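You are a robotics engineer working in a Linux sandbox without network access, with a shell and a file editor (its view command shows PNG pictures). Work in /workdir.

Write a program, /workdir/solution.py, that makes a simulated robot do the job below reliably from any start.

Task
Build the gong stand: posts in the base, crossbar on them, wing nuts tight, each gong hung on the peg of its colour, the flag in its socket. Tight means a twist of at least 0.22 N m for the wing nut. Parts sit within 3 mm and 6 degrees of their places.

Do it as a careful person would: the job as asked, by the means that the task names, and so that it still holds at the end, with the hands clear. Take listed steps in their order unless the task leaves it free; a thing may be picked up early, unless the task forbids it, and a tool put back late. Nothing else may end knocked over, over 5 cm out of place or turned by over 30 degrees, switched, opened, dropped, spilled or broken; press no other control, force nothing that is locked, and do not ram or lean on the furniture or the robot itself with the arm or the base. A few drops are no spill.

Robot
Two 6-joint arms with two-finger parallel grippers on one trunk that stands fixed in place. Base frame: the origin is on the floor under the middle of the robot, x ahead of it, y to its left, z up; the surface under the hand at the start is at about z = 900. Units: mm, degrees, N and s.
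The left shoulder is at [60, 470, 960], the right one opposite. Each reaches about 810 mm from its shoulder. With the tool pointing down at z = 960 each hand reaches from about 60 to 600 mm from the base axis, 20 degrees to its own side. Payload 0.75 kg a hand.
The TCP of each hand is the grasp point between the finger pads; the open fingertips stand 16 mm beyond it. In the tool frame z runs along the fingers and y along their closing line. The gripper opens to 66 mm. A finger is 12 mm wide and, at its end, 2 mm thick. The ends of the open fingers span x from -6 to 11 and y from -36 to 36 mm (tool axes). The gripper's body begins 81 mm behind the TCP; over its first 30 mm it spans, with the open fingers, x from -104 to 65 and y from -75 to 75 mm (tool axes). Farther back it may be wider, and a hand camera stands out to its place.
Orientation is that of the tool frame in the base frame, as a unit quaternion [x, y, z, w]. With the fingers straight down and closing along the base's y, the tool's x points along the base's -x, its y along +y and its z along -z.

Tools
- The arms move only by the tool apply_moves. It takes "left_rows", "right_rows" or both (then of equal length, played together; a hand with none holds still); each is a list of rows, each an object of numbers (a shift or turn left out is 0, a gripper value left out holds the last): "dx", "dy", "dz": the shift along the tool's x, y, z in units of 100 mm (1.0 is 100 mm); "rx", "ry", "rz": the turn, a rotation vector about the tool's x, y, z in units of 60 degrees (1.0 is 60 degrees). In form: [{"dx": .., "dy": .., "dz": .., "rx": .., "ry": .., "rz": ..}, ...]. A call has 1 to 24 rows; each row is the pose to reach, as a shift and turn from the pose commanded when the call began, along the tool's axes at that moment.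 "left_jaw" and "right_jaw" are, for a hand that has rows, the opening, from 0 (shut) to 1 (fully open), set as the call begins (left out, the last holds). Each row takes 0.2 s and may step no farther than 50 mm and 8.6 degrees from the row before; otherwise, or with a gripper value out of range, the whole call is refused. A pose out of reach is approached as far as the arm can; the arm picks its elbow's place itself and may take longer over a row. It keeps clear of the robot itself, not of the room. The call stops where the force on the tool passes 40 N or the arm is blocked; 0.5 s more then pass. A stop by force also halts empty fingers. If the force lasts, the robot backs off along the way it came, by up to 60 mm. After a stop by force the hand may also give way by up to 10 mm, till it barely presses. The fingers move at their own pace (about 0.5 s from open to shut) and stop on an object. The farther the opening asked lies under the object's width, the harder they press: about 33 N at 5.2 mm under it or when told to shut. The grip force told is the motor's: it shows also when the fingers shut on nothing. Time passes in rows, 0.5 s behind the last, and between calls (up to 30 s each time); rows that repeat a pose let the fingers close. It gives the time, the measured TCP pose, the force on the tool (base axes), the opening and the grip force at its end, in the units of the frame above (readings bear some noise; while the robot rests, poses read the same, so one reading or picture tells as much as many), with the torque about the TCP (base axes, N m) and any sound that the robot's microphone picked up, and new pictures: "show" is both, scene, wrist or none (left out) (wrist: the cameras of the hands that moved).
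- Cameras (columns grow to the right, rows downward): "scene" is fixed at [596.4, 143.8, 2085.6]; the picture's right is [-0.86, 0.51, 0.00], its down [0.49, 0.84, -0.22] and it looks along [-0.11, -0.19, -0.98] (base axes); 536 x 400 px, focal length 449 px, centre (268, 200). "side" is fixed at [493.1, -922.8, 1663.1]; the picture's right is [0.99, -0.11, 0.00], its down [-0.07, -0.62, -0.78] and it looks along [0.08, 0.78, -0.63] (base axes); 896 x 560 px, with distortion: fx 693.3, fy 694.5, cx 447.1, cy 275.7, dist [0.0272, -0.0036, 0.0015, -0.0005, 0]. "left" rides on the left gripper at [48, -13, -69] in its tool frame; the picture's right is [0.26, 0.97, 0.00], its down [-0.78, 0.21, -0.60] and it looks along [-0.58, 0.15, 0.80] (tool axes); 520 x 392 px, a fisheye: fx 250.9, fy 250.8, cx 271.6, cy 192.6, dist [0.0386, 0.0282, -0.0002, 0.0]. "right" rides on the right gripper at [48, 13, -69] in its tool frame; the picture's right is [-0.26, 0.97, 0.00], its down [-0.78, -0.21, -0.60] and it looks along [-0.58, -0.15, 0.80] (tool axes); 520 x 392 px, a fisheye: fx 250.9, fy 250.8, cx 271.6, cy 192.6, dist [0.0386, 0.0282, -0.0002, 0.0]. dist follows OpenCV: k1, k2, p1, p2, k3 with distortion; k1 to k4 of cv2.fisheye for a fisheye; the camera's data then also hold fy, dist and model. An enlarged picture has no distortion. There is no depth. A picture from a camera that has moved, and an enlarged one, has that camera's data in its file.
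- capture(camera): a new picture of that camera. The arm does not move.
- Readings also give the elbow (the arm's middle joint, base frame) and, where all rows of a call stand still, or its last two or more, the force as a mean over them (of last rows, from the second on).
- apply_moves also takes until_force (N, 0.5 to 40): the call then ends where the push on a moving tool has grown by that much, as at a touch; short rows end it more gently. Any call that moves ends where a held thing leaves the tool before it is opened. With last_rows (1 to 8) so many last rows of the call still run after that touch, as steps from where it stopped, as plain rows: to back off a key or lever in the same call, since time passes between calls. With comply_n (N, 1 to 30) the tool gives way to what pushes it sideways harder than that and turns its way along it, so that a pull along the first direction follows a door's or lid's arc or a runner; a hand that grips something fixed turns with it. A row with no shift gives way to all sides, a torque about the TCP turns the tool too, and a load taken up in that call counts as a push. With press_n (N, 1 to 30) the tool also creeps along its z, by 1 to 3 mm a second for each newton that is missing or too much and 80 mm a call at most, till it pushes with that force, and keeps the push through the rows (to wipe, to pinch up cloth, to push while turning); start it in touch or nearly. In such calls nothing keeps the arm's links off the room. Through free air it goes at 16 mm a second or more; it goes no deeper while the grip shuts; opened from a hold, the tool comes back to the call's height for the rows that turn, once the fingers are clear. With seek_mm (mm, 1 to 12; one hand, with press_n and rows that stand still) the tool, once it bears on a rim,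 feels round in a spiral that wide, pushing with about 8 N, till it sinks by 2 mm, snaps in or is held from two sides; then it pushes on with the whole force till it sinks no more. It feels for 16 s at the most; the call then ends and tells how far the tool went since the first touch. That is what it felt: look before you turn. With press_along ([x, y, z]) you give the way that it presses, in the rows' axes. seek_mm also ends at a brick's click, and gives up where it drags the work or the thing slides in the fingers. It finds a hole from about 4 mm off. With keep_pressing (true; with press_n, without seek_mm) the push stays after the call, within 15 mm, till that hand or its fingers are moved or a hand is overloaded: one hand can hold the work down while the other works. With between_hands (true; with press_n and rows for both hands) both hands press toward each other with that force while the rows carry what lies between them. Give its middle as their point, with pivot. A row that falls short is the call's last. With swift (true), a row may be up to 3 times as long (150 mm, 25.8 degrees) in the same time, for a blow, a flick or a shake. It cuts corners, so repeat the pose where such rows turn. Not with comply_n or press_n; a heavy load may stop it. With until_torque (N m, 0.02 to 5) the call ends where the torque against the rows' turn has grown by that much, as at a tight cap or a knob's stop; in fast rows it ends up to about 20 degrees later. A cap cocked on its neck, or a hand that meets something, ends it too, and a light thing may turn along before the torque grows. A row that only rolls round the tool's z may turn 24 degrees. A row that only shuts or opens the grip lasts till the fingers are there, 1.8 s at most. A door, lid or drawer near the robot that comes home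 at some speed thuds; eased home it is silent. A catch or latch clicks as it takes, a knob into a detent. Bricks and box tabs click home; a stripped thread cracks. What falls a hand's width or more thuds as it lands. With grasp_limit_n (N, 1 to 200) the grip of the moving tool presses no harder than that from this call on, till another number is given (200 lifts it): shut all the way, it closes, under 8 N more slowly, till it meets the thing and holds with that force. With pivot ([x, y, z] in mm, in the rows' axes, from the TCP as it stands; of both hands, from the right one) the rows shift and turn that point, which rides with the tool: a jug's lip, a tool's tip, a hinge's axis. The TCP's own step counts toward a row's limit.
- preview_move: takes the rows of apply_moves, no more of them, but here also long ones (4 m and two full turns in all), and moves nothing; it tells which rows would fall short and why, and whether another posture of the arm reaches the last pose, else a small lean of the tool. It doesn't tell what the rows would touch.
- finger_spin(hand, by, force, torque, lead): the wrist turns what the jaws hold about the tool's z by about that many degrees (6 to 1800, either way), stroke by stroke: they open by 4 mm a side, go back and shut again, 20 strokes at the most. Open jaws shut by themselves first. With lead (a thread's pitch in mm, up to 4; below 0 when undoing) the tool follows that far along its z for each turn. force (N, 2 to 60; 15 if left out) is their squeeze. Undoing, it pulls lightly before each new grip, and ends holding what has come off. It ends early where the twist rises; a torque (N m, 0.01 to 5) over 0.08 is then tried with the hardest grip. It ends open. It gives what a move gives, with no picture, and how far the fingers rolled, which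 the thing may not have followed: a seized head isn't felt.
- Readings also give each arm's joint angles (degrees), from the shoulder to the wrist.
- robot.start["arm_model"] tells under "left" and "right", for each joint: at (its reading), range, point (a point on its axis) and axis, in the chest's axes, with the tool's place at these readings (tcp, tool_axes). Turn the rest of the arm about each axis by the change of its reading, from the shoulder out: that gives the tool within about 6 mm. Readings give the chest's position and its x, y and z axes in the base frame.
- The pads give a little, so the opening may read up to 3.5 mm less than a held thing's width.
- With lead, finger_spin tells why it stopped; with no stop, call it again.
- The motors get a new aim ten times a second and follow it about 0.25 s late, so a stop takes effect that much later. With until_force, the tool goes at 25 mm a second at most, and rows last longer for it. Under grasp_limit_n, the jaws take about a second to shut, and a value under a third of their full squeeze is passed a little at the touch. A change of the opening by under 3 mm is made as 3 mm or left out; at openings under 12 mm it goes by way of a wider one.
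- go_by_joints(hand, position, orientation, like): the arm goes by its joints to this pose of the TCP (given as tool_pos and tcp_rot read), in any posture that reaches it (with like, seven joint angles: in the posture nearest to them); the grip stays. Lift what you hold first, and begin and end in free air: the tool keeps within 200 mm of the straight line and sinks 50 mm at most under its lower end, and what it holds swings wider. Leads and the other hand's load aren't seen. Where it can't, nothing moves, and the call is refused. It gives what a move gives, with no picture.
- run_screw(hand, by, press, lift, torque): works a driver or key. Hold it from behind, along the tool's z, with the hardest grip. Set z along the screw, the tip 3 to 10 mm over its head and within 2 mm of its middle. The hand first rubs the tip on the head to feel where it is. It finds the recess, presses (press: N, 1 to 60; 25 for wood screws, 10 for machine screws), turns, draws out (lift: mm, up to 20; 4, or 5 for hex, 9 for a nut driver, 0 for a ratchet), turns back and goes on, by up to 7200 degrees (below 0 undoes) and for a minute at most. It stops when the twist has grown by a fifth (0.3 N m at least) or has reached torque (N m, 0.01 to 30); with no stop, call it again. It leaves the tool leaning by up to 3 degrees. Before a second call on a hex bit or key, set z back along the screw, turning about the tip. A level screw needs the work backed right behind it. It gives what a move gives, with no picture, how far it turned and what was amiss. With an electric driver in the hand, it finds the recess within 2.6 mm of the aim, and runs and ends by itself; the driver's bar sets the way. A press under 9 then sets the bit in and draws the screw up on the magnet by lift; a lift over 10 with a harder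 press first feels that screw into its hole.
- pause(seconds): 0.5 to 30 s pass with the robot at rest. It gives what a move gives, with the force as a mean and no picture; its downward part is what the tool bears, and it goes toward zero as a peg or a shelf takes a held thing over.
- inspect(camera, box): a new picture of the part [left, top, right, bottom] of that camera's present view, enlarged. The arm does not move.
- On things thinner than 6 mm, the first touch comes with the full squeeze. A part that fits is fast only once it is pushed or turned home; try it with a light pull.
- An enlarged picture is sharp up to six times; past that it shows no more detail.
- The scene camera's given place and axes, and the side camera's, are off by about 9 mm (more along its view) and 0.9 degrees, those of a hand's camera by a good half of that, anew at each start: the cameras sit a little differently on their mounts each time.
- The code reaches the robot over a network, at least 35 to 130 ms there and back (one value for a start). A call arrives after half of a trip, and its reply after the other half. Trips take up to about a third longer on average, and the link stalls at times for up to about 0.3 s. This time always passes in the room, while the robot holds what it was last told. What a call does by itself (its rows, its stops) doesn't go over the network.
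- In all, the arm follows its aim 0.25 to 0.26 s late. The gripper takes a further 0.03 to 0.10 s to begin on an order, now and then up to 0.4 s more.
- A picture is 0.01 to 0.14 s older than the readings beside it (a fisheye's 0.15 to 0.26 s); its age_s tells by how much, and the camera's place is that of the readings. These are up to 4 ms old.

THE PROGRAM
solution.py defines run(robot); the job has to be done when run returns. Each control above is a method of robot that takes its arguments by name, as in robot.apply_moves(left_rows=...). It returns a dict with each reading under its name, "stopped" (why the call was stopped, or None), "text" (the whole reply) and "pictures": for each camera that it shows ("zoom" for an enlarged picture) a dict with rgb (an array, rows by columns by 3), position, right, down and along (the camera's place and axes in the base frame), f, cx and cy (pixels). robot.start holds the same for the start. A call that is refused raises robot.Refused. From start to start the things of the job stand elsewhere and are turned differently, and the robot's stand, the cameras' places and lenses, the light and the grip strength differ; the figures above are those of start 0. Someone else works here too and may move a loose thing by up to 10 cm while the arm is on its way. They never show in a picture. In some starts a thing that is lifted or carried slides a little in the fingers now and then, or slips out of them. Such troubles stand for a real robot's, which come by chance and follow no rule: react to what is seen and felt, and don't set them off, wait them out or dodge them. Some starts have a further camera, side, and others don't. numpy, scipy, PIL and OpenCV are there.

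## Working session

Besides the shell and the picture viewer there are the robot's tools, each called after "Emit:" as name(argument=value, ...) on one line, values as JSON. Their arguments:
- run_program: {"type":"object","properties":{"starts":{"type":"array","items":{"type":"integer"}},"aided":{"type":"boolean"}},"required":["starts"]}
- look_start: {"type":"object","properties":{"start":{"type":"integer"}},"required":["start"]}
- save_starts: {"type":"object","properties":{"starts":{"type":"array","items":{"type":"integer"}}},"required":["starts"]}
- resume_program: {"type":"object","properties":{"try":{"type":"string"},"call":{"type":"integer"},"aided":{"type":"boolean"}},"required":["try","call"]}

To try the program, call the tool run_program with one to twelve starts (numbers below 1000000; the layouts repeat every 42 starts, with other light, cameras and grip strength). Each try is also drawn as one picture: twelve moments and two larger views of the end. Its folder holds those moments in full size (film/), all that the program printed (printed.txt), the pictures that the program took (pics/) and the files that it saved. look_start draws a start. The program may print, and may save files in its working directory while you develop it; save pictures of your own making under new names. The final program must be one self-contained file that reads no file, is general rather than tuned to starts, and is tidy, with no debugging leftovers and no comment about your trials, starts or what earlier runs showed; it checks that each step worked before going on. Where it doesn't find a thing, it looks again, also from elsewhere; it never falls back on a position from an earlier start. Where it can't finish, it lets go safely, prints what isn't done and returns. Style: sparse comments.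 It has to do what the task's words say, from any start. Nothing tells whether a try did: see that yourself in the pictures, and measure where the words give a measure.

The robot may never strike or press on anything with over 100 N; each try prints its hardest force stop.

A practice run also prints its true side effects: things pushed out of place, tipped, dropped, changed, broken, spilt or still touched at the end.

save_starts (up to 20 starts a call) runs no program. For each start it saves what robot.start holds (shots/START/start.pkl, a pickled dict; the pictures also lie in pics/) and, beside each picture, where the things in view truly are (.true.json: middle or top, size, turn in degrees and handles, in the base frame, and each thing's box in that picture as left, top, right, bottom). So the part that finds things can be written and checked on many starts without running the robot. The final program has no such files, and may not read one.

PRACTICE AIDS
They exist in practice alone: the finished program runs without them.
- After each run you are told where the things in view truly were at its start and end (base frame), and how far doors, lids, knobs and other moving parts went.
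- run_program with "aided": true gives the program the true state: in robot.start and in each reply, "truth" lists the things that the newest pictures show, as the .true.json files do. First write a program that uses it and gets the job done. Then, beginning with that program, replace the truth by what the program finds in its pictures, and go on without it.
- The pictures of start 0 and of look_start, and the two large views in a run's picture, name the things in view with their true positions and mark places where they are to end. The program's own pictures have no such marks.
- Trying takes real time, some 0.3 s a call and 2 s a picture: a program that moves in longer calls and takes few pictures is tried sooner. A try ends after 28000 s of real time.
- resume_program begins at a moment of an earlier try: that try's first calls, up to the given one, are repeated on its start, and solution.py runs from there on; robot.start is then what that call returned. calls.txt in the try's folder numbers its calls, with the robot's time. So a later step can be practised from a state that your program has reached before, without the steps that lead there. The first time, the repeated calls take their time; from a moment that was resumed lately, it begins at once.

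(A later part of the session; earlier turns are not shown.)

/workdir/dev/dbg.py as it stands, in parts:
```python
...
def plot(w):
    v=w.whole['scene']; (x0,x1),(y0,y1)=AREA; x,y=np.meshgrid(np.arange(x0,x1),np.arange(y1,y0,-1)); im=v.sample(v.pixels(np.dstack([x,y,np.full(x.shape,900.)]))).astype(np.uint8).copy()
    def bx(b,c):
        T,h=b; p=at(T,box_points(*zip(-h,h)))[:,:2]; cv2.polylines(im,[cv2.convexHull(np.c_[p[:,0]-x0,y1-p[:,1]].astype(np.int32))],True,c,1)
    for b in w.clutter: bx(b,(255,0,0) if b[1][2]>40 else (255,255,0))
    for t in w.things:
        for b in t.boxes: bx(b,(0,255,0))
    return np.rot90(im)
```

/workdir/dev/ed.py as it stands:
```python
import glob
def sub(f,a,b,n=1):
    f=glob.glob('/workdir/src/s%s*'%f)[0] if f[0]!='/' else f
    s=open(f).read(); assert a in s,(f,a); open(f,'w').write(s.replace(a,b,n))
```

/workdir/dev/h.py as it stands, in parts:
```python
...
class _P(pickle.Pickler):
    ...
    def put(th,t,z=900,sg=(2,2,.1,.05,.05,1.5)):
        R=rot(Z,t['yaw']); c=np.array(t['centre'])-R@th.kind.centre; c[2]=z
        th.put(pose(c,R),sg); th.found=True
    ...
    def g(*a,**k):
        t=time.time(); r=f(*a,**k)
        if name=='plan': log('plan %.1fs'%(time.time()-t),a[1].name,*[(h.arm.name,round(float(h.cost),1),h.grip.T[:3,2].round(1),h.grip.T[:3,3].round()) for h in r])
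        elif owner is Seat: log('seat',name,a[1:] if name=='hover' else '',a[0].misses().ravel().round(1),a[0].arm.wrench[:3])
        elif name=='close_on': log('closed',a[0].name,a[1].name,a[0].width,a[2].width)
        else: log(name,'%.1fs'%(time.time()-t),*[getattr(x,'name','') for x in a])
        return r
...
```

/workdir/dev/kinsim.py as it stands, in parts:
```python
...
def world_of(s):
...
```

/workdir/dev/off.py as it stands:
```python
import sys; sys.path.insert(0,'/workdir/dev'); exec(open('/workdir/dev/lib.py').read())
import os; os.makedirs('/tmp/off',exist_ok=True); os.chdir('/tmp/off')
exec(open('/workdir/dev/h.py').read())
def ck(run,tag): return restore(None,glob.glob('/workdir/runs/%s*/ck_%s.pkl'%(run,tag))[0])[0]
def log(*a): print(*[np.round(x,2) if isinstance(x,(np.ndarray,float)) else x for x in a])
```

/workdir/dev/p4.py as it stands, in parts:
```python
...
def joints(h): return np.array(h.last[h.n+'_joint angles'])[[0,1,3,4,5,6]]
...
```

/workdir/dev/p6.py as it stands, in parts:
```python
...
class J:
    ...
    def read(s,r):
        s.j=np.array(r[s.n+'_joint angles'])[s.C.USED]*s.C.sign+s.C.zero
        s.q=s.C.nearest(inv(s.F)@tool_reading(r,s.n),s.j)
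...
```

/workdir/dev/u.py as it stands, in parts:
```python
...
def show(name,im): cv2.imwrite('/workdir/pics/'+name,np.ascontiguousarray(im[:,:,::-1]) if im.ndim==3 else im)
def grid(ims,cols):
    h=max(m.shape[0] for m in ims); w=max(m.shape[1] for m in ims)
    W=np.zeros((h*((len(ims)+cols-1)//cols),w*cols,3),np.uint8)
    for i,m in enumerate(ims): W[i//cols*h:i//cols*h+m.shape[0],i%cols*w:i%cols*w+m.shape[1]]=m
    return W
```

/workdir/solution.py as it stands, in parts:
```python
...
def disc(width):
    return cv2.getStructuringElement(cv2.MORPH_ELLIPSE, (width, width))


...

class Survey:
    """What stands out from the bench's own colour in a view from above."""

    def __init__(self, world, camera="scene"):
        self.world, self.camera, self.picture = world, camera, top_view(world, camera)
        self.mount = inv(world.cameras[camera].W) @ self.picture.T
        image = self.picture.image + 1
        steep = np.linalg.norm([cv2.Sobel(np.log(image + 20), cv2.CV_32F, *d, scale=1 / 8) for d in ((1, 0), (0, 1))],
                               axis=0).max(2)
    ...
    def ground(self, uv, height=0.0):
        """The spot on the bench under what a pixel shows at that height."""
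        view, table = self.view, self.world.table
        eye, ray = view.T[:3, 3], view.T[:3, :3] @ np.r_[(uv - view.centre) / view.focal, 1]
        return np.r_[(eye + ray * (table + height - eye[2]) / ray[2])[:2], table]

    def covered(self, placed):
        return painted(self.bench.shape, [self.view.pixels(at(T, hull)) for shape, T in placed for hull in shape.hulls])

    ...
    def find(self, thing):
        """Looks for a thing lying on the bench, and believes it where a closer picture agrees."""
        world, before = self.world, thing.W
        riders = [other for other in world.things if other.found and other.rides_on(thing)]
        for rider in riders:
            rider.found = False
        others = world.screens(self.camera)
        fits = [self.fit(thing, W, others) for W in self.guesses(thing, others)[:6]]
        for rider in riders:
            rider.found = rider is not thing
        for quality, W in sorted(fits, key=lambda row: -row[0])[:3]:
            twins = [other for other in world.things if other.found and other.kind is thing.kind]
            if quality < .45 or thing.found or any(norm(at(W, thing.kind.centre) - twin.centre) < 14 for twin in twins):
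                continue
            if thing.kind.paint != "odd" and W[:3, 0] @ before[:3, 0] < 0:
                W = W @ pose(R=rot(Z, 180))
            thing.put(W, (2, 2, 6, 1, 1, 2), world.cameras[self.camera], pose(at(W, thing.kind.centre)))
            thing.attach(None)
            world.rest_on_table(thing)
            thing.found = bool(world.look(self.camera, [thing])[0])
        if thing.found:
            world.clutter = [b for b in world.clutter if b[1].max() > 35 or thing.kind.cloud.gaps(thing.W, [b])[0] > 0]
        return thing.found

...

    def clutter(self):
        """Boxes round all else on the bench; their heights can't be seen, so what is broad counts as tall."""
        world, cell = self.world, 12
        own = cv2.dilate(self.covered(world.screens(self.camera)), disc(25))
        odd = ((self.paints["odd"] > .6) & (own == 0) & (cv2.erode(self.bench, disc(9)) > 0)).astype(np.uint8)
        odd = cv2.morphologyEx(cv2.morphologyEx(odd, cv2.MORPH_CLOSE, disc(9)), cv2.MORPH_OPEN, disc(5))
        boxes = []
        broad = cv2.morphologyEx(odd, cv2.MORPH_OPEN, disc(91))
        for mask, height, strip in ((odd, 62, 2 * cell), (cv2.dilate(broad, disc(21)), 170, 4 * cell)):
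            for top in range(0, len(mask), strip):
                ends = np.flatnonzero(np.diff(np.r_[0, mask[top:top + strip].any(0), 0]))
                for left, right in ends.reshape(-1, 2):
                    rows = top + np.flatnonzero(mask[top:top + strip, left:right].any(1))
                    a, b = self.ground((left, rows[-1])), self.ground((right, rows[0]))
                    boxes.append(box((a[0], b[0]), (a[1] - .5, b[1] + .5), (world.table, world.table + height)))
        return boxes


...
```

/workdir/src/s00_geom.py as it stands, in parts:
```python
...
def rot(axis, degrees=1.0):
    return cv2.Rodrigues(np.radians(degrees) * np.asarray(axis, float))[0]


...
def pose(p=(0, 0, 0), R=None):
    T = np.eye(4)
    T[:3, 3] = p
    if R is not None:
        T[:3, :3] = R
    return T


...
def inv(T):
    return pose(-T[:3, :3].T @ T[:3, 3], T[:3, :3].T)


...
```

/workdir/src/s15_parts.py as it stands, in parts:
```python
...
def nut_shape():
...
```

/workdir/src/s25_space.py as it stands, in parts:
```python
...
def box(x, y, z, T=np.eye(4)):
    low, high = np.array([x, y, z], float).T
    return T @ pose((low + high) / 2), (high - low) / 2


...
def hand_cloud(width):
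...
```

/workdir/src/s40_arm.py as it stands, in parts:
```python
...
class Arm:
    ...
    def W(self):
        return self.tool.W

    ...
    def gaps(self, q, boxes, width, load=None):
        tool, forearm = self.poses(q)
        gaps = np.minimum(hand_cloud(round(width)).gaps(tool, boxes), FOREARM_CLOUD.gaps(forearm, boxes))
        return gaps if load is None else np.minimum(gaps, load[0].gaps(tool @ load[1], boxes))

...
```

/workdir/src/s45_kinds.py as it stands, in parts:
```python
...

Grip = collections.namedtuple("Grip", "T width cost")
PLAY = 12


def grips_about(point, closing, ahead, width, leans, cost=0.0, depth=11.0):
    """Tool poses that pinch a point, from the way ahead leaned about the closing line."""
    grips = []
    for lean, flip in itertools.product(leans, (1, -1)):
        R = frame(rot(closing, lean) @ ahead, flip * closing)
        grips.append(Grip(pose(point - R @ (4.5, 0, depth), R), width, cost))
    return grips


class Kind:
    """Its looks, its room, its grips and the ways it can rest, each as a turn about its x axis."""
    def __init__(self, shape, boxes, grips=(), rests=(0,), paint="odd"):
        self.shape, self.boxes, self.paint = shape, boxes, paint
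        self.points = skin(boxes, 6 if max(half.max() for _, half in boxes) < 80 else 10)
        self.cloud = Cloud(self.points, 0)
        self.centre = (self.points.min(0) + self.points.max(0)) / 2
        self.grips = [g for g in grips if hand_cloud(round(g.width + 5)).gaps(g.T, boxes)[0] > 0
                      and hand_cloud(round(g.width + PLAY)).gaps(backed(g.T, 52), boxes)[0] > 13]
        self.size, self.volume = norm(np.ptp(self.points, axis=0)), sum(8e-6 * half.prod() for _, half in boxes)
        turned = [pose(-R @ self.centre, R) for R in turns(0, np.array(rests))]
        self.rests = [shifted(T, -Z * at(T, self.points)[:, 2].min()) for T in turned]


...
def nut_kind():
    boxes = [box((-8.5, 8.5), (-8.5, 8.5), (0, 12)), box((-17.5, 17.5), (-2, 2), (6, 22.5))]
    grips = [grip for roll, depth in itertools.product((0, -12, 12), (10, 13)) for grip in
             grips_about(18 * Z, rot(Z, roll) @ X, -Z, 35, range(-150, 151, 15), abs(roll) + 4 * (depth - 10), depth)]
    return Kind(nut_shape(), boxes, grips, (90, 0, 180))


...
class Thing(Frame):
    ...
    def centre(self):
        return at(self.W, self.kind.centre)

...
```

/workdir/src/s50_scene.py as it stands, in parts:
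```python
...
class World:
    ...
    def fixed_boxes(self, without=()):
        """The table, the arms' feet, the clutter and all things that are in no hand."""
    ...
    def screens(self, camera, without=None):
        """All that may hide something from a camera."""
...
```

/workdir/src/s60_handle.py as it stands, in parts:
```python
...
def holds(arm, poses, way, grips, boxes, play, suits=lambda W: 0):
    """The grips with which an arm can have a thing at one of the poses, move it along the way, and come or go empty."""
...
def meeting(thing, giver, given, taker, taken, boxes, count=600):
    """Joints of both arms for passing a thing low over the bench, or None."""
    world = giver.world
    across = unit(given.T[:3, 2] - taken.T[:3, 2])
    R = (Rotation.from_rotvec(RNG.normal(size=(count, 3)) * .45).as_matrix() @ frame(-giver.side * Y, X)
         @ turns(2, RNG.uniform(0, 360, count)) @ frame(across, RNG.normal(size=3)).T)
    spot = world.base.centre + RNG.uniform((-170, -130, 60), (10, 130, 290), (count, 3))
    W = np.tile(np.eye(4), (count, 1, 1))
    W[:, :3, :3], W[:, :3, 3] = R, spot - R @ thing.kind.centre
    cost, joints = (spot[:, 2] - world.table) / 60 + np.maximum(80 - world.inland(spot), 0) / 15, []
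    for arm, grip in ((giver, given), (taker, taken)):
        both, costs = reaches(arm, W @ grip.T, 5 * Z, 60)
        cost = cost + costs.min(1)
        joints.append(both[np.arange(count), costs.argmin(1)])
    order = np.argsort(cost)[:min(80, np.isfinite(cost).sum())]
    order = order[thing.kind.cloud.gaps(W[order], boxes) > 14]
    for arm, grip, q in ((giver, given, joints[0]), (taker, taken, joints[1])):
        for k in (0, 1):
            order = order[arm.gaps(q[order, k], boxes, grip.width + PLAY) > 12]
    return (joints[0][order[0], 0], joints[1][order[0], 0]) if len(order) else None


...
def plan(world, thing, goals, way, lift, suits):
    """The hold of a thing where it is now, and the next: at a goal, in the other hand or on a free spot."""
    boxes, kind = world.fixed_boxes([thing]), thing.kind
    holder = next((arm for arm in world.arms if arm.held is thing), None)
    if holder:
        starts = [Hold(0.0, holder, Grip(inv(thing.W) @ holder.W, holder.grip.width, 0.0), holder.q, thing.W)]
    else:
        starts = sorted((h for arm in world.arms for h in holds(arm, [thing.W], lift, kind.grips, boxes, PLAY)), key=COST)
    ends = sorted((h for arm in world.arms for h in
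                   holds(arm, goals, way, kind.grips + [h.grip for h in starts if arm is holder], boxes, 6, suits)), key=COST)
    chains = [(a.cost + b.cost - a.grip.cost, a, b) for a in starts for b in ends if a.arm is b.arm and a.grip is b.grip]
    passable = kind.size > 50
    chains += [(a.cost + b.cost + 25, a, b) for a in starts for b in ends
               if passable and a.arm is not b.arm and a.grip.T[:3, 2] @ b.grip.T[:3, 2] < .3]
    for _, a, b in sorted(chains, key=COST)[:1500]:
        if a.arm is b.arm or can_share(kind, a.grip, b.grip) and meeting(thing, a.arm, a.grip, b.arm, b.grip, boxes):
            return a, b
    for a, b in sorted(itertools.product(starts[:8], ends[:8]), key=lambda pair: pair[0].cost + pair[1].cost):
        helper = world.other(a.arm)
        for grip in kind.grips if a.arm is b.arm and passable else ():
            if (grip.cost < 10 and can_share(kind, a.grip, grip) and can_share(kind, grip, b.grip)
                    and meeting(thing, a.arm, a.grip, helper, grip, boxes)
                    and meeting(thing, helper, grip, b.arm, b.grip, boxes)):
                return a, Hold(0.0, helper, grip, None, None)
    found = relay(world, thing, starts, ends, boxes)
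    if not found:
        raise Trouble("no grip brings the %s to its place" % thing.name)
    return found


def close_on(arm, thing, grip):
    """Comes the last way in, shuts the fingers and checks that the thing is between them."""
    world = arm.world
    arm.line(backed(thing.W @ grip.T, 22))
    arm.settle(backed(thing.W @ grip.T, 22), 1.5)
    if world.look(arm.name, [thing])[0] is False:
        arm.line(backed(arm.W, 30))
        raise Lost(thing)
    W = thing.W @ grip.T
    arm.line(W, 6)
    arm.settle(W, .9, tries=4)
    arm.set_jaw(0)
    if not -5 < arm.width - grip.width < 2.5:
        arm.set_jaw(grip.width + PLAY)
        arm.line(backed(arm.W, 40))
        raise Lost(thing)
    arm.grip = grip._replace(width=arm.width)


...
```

View /workdir/pics/m.png

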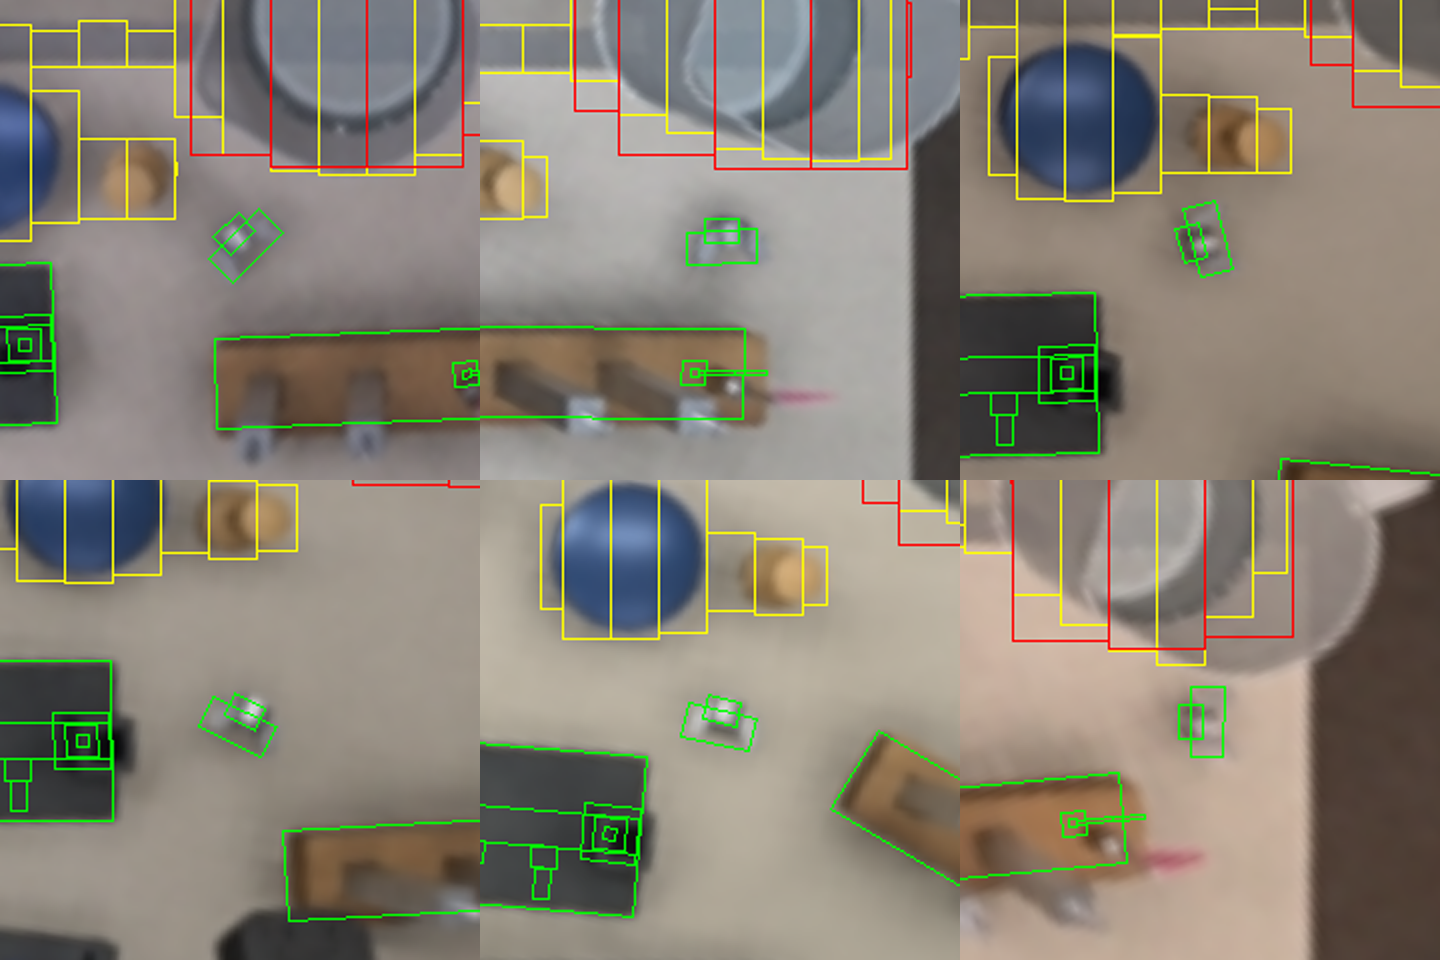

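```bash
cd /workdir/dev; cat > /tmp/e.py <<'E'
from ed import sub
s=open('/workdir/src/s55_survey.py').read()
a=s.index('    def clutter(')
s=s[:a]+'''    def clutter(self):
        """Boxes round all else on the bench, in storeys that stay within its silhouette; what is broad may be tall."""
        world, view = self.world, self.view
        own, bench = cv2.dilate(self.covered(world.screens(self.camera)), disc(25)), cv2.erode(self.bench, disc(9))
        odd = ((self.paints["odd"] > .6) & (own == 0) & (bench > 0)).astype(np.uint8)
        odd = cv2.morphologyEx(cv2.morphologyEx(odd, cv2.MORPH_CLOSE, disc(9)), cv2.MORPH_OPEN, disc(5))
        broad, maybe = cv2.dilate(cv2.morphologyEx(odd, cv2.MORPH_OPEN, disc(91)), disc(9)), odd | own | 1 - bench
        boxes, floors = [], (0, 25, 62, 110, 170)
        for low, high in zip(floors, floors[1:]):
            zoom = view.focal[0] / (view.focal[0] - low)
            lift = np.c_[zoom * np.eye(2), (1 - zoom) * view.centre]
            odd = odd & cv2.warpAffine(maybe, lift, odd.shape[::-1], flags=cv2.WARP_INVERSE_MAP, borderValue=1)
            for left, right, top, bottom in strips(odd if high < 100 else cv2.dilate(odd & broad, disc(int(high / 9)))):
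                a, b = self.ground((left, bottom)), self.ground((right, top))
                boxes.append(box((a[0], b[0]), (a[1], b[1]), (world.table, world.table + high)))
        return boxes
'''
s=s.replace('''class Survey:''','''def strips(mask, step=8):
    """Rectangles (left, right, top, bottom) that cover a mask, closely on its left side."""
    found = []
    for top in range(0, len(mask), step):
        ends = np.flatnonzero(np.diff(np.r_[0, mask[top:top + step].any(0), 0]))
        for left, right in ends.reshape(-1, 2):
            rows = top + np.flatnonzero(mask[top:top + step, left:right].any(1))
            old = next((r for r in found if r[3] == rows[0] and abs(r[4] - left) < 3 and abs(r[1] - right) < 40), None)
            if old:
                old[:4] = min(old[0], left), max(old[1], right), old[2], rows[-1] + 1
            else:
                found.append([left, right, rows[0], rows[-1] + 1, left])
    return [r[:4] for r in found]


class Survey:''')
open('/workdir/src/s55_survey.py','w').write(s)
sub('55','b[1].max() > 35 or thing.kind.cloud.gaps(thing.W, [b])[0] > 0','b[1][:2].max() > 35 or thing.kind.cloud.gaps(thing.W, [b])[0] > 3')
sub('45','''Grip = collections.namedtuple("Grip", "T width cost")
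''','''Grip = collections.namedtuple("Grip", "T width cost yields", defaults=(0.0, 5.0))
''')
sub('45','''depth=11.0):''','''depth=11.0, yields=5.0):''')
sub('45','R), width, cost))','R), width, cost, yields))')
sub('45','''hand_cloud(round(g.width + 5)).gaps(g.T, boxes)[0] > 0
''','''hand_cloud(round(g.width + 6)).gaps(g.T, boxes)[0] > 0
''')
sub('45','''    return Kind(nut_shape(), boxes, grips, (90, 0, 180))
''','''    for ahead, roll, skew_ in itertools.product((Y, -Y), (0, -18, 18), (0, -18, 18)):
        R, cost = rot(X, roll) @ rot(Y, skew_), 30 + abs(roll) + abs(skew_)
        grips += grips_about(11.5 * Z, R @ Z, R @ ahead, 23 + abs(skew_) / 3, range(-45, 46, 15), cost, 13.5, 19)
    return Kind(nut_shape(), boxes, grips, (90, 0, 180))
''')
sub('45','itertools.product((0, -12, 12), (10, 13))','itertools.product((0, -12, 12, -24, 24), (10, 13))')
sub('60','if not -5 < arm.width - grip.width < 2.5:','if not -grip.yields < arm.width - grip.width < 2.5:')
sub('60','Grip(inv(thing.W) @ holder.W, holder.grip.width, 0.0)','Grip(inv(thing.W) @ holder.W, holder.grip.width)')
sub('60','''    order = np.argsort(cost)[:min(80, np.isfinite(cost).sum())]
    order = order[thing.kind.cloud.gaps(W[order], boxes) > 14]
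    for arm, grip, q in ((giver, given, joints[0]), (taker, taken, joints[1])):
        for k in (0, 1):
            order = order[arm.gaps(q[order, k], boxes, grip.width + PLAY) > 12]
    return (joints[0][order[0], 0], joints[1][order[0], 0]) if len(order) else None
''','''    for order in np.array_split(np.argsort(cost)[:np.isfinite(cost).sum()], 6):
        order = order[thing.kind.cloud.gaps(W[order], boxes) > 14]
        for arm, grip, q in ((giver, given, joints[0]), (taker, taken, joints[1])):
            for k in (0, 1):
                order = order[arm.gaps(q[order, k], boxes, grip.width + PLAY) > 12]
        if len(order):
            return joints[0][order[0], 0], joints[1][order[0], 0]
    return None
''')
sub('/workdir/dev/dbg.py',"(255,0,0) if b[1][2]>40 else (255,255,0)","(255,0,0) if b[1][2]>40 else (255,255,0) if b[1][2]>20 else (0,255,255)")
E
PYTHONPATH=. python3 /tmp/e.py; cat > c4.py <<'E'
__name__='x'; exec(open('/workdir/dev/kinsim.py').read()); exec(''.join(open('/workdir/dev/dbg.py').readlines()[1:]))
def stand(w):
    for p,x in zip(w.posts,(-135,135)): p.put(w.base.W@pose((x,0,8)),6*[.01],w.base)
    w.bar.put(w.base.W@pose((0,0,120)),6*[.01],w.base)
ims=[]
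for t in (8,9,12,13,25,28):
    w=world_of(t); n=max(w.nuts,key=lambda n:n.centre[0])
    c=n.centre; im=plot(w); r,cc=int(820-c[0]),int(600-c[1]); im=np.pad(im,((120,120),(120,120),(0,0)))[r:r+240,cc:cc+240]
    ims.append(cv2.resize(im,None,fx=2,fy=2,interpolation=cv2.INTER_CUBIC)); a=w.right
    f=lambda p:[round(h.cost) for h in holds(a,[n.W],35*Z,n.kind.grips,w.fixed_boxes([n]),p)][:4]
    t0=time.time(); r0=f(12); t0=time.time()-t0; stand(w); print(t,len(w.clutter),len(n.kind.grips),'%.1f'%t0,r0,f(12),f(6))
show('m.png',grid(ims,3))
E
python3 c4.py
```

```text
8 313 672 0.7 [] [] [23]
9 204 672 0.3 [] [] []
12 218 672 0.6 [35, 36, 53, 53] [] [41]
13 244 672 0.3 [9, 34, 35, 35] [9, 34, 35, 37] [9, 34, 35, 37]
25 246 672 0.3 [8, 9, 9, 9] [8, 9, 9, 9] [8, 9, 9, 9]
28 308 672 0.7 [10, 18, 53] [10, 18, 53] [10, 18, 53]
```

View /workdir/pics/m.png

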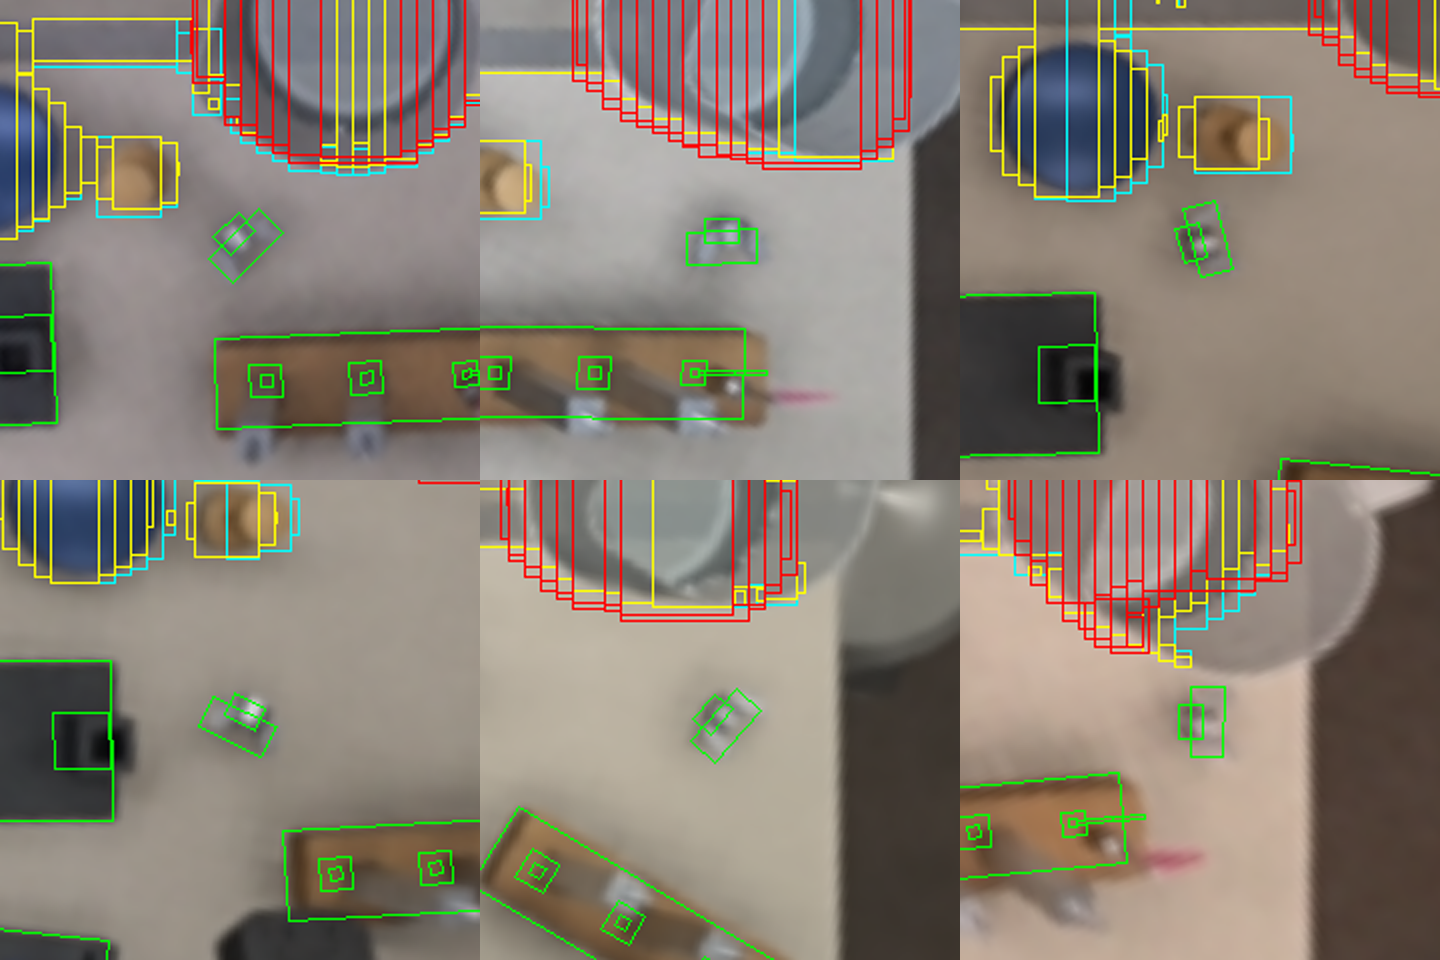

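```bash
cd /workdir; wc -l src/* dev/*.py
```

```text
   120 src/s00_geom.py
   110 src/s10_shape.py
   101 src/s15_parts.py
   198 src/s20_view.py
    95 src/s25_space.py
    71 src/s30_chain.py
   109 src/s35_world.py
   237 src/s40_arm.py
   104 src/s45_kinds.py
   159 src/s50_scene.py
   192 src/s55_survey.py
   325 src/s60_handle.py
   178 src/s70_join.py
   129 src/s75_nuts.py
   135 src/s80_job.py
    11 dev/a1.py
    18 dev/a10.py
    44 dev/a11.py
     7 dev/a12.py
    32 dev/a13.py
     9 dev/a14.py
     7 dev/a15.py
    23 dev/a16.py
    25 dev/a17.py
    23 dev/a18.py
    16 dev/a19.py
    13 dev/a2.py
    16 dev/a20.py
     8 dev/a21.py
     8 dev/a3.py
    17 dev/a4.py
    15 dev/a5.py
    11 dev/a6.py
    28 dev/a7.py
    28 dev/a8.py
    33 dev/a9.py
    20 dev/b1.py
    31 dev/b2.py
     4 dev/build.py
    38 dev/bundle.py
    40 dev/c1.py
    22 dev/c2.py
    11 dev/c3.py
    12 dev/c4.py
    28 dev/dbg.py
    19 dev/e1.py
    40 dev/e10.py
     9 dev/e11.py
    31 dev/e2.py
    29 dev/e3.py
    25 dev/e4.py
    30 dev/e5.py
    21 dev/e6.py
    30 dev/e7.py
    32 dev/e8.py
    53 dev/e9.py
     4 dev/ed.py
   104 dev/h.py
    27 dev/kin.py
    66 dev/kinsim.py
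    21 dev/lib.py
    14 dev/m1.py
    13 dev/mont.py
     5 dev/off.py
    19 dev/p2.py
    14 dev/p3.py
    53 dev/p4.py
    56 dev/p5.py
    42 dev/p6.py
    29 dev/pj.py
    39 dev/probe_lib.py
    16 dev/r1.py
     7 dev/res.py
    19 dev/u.py
  3728 total
```

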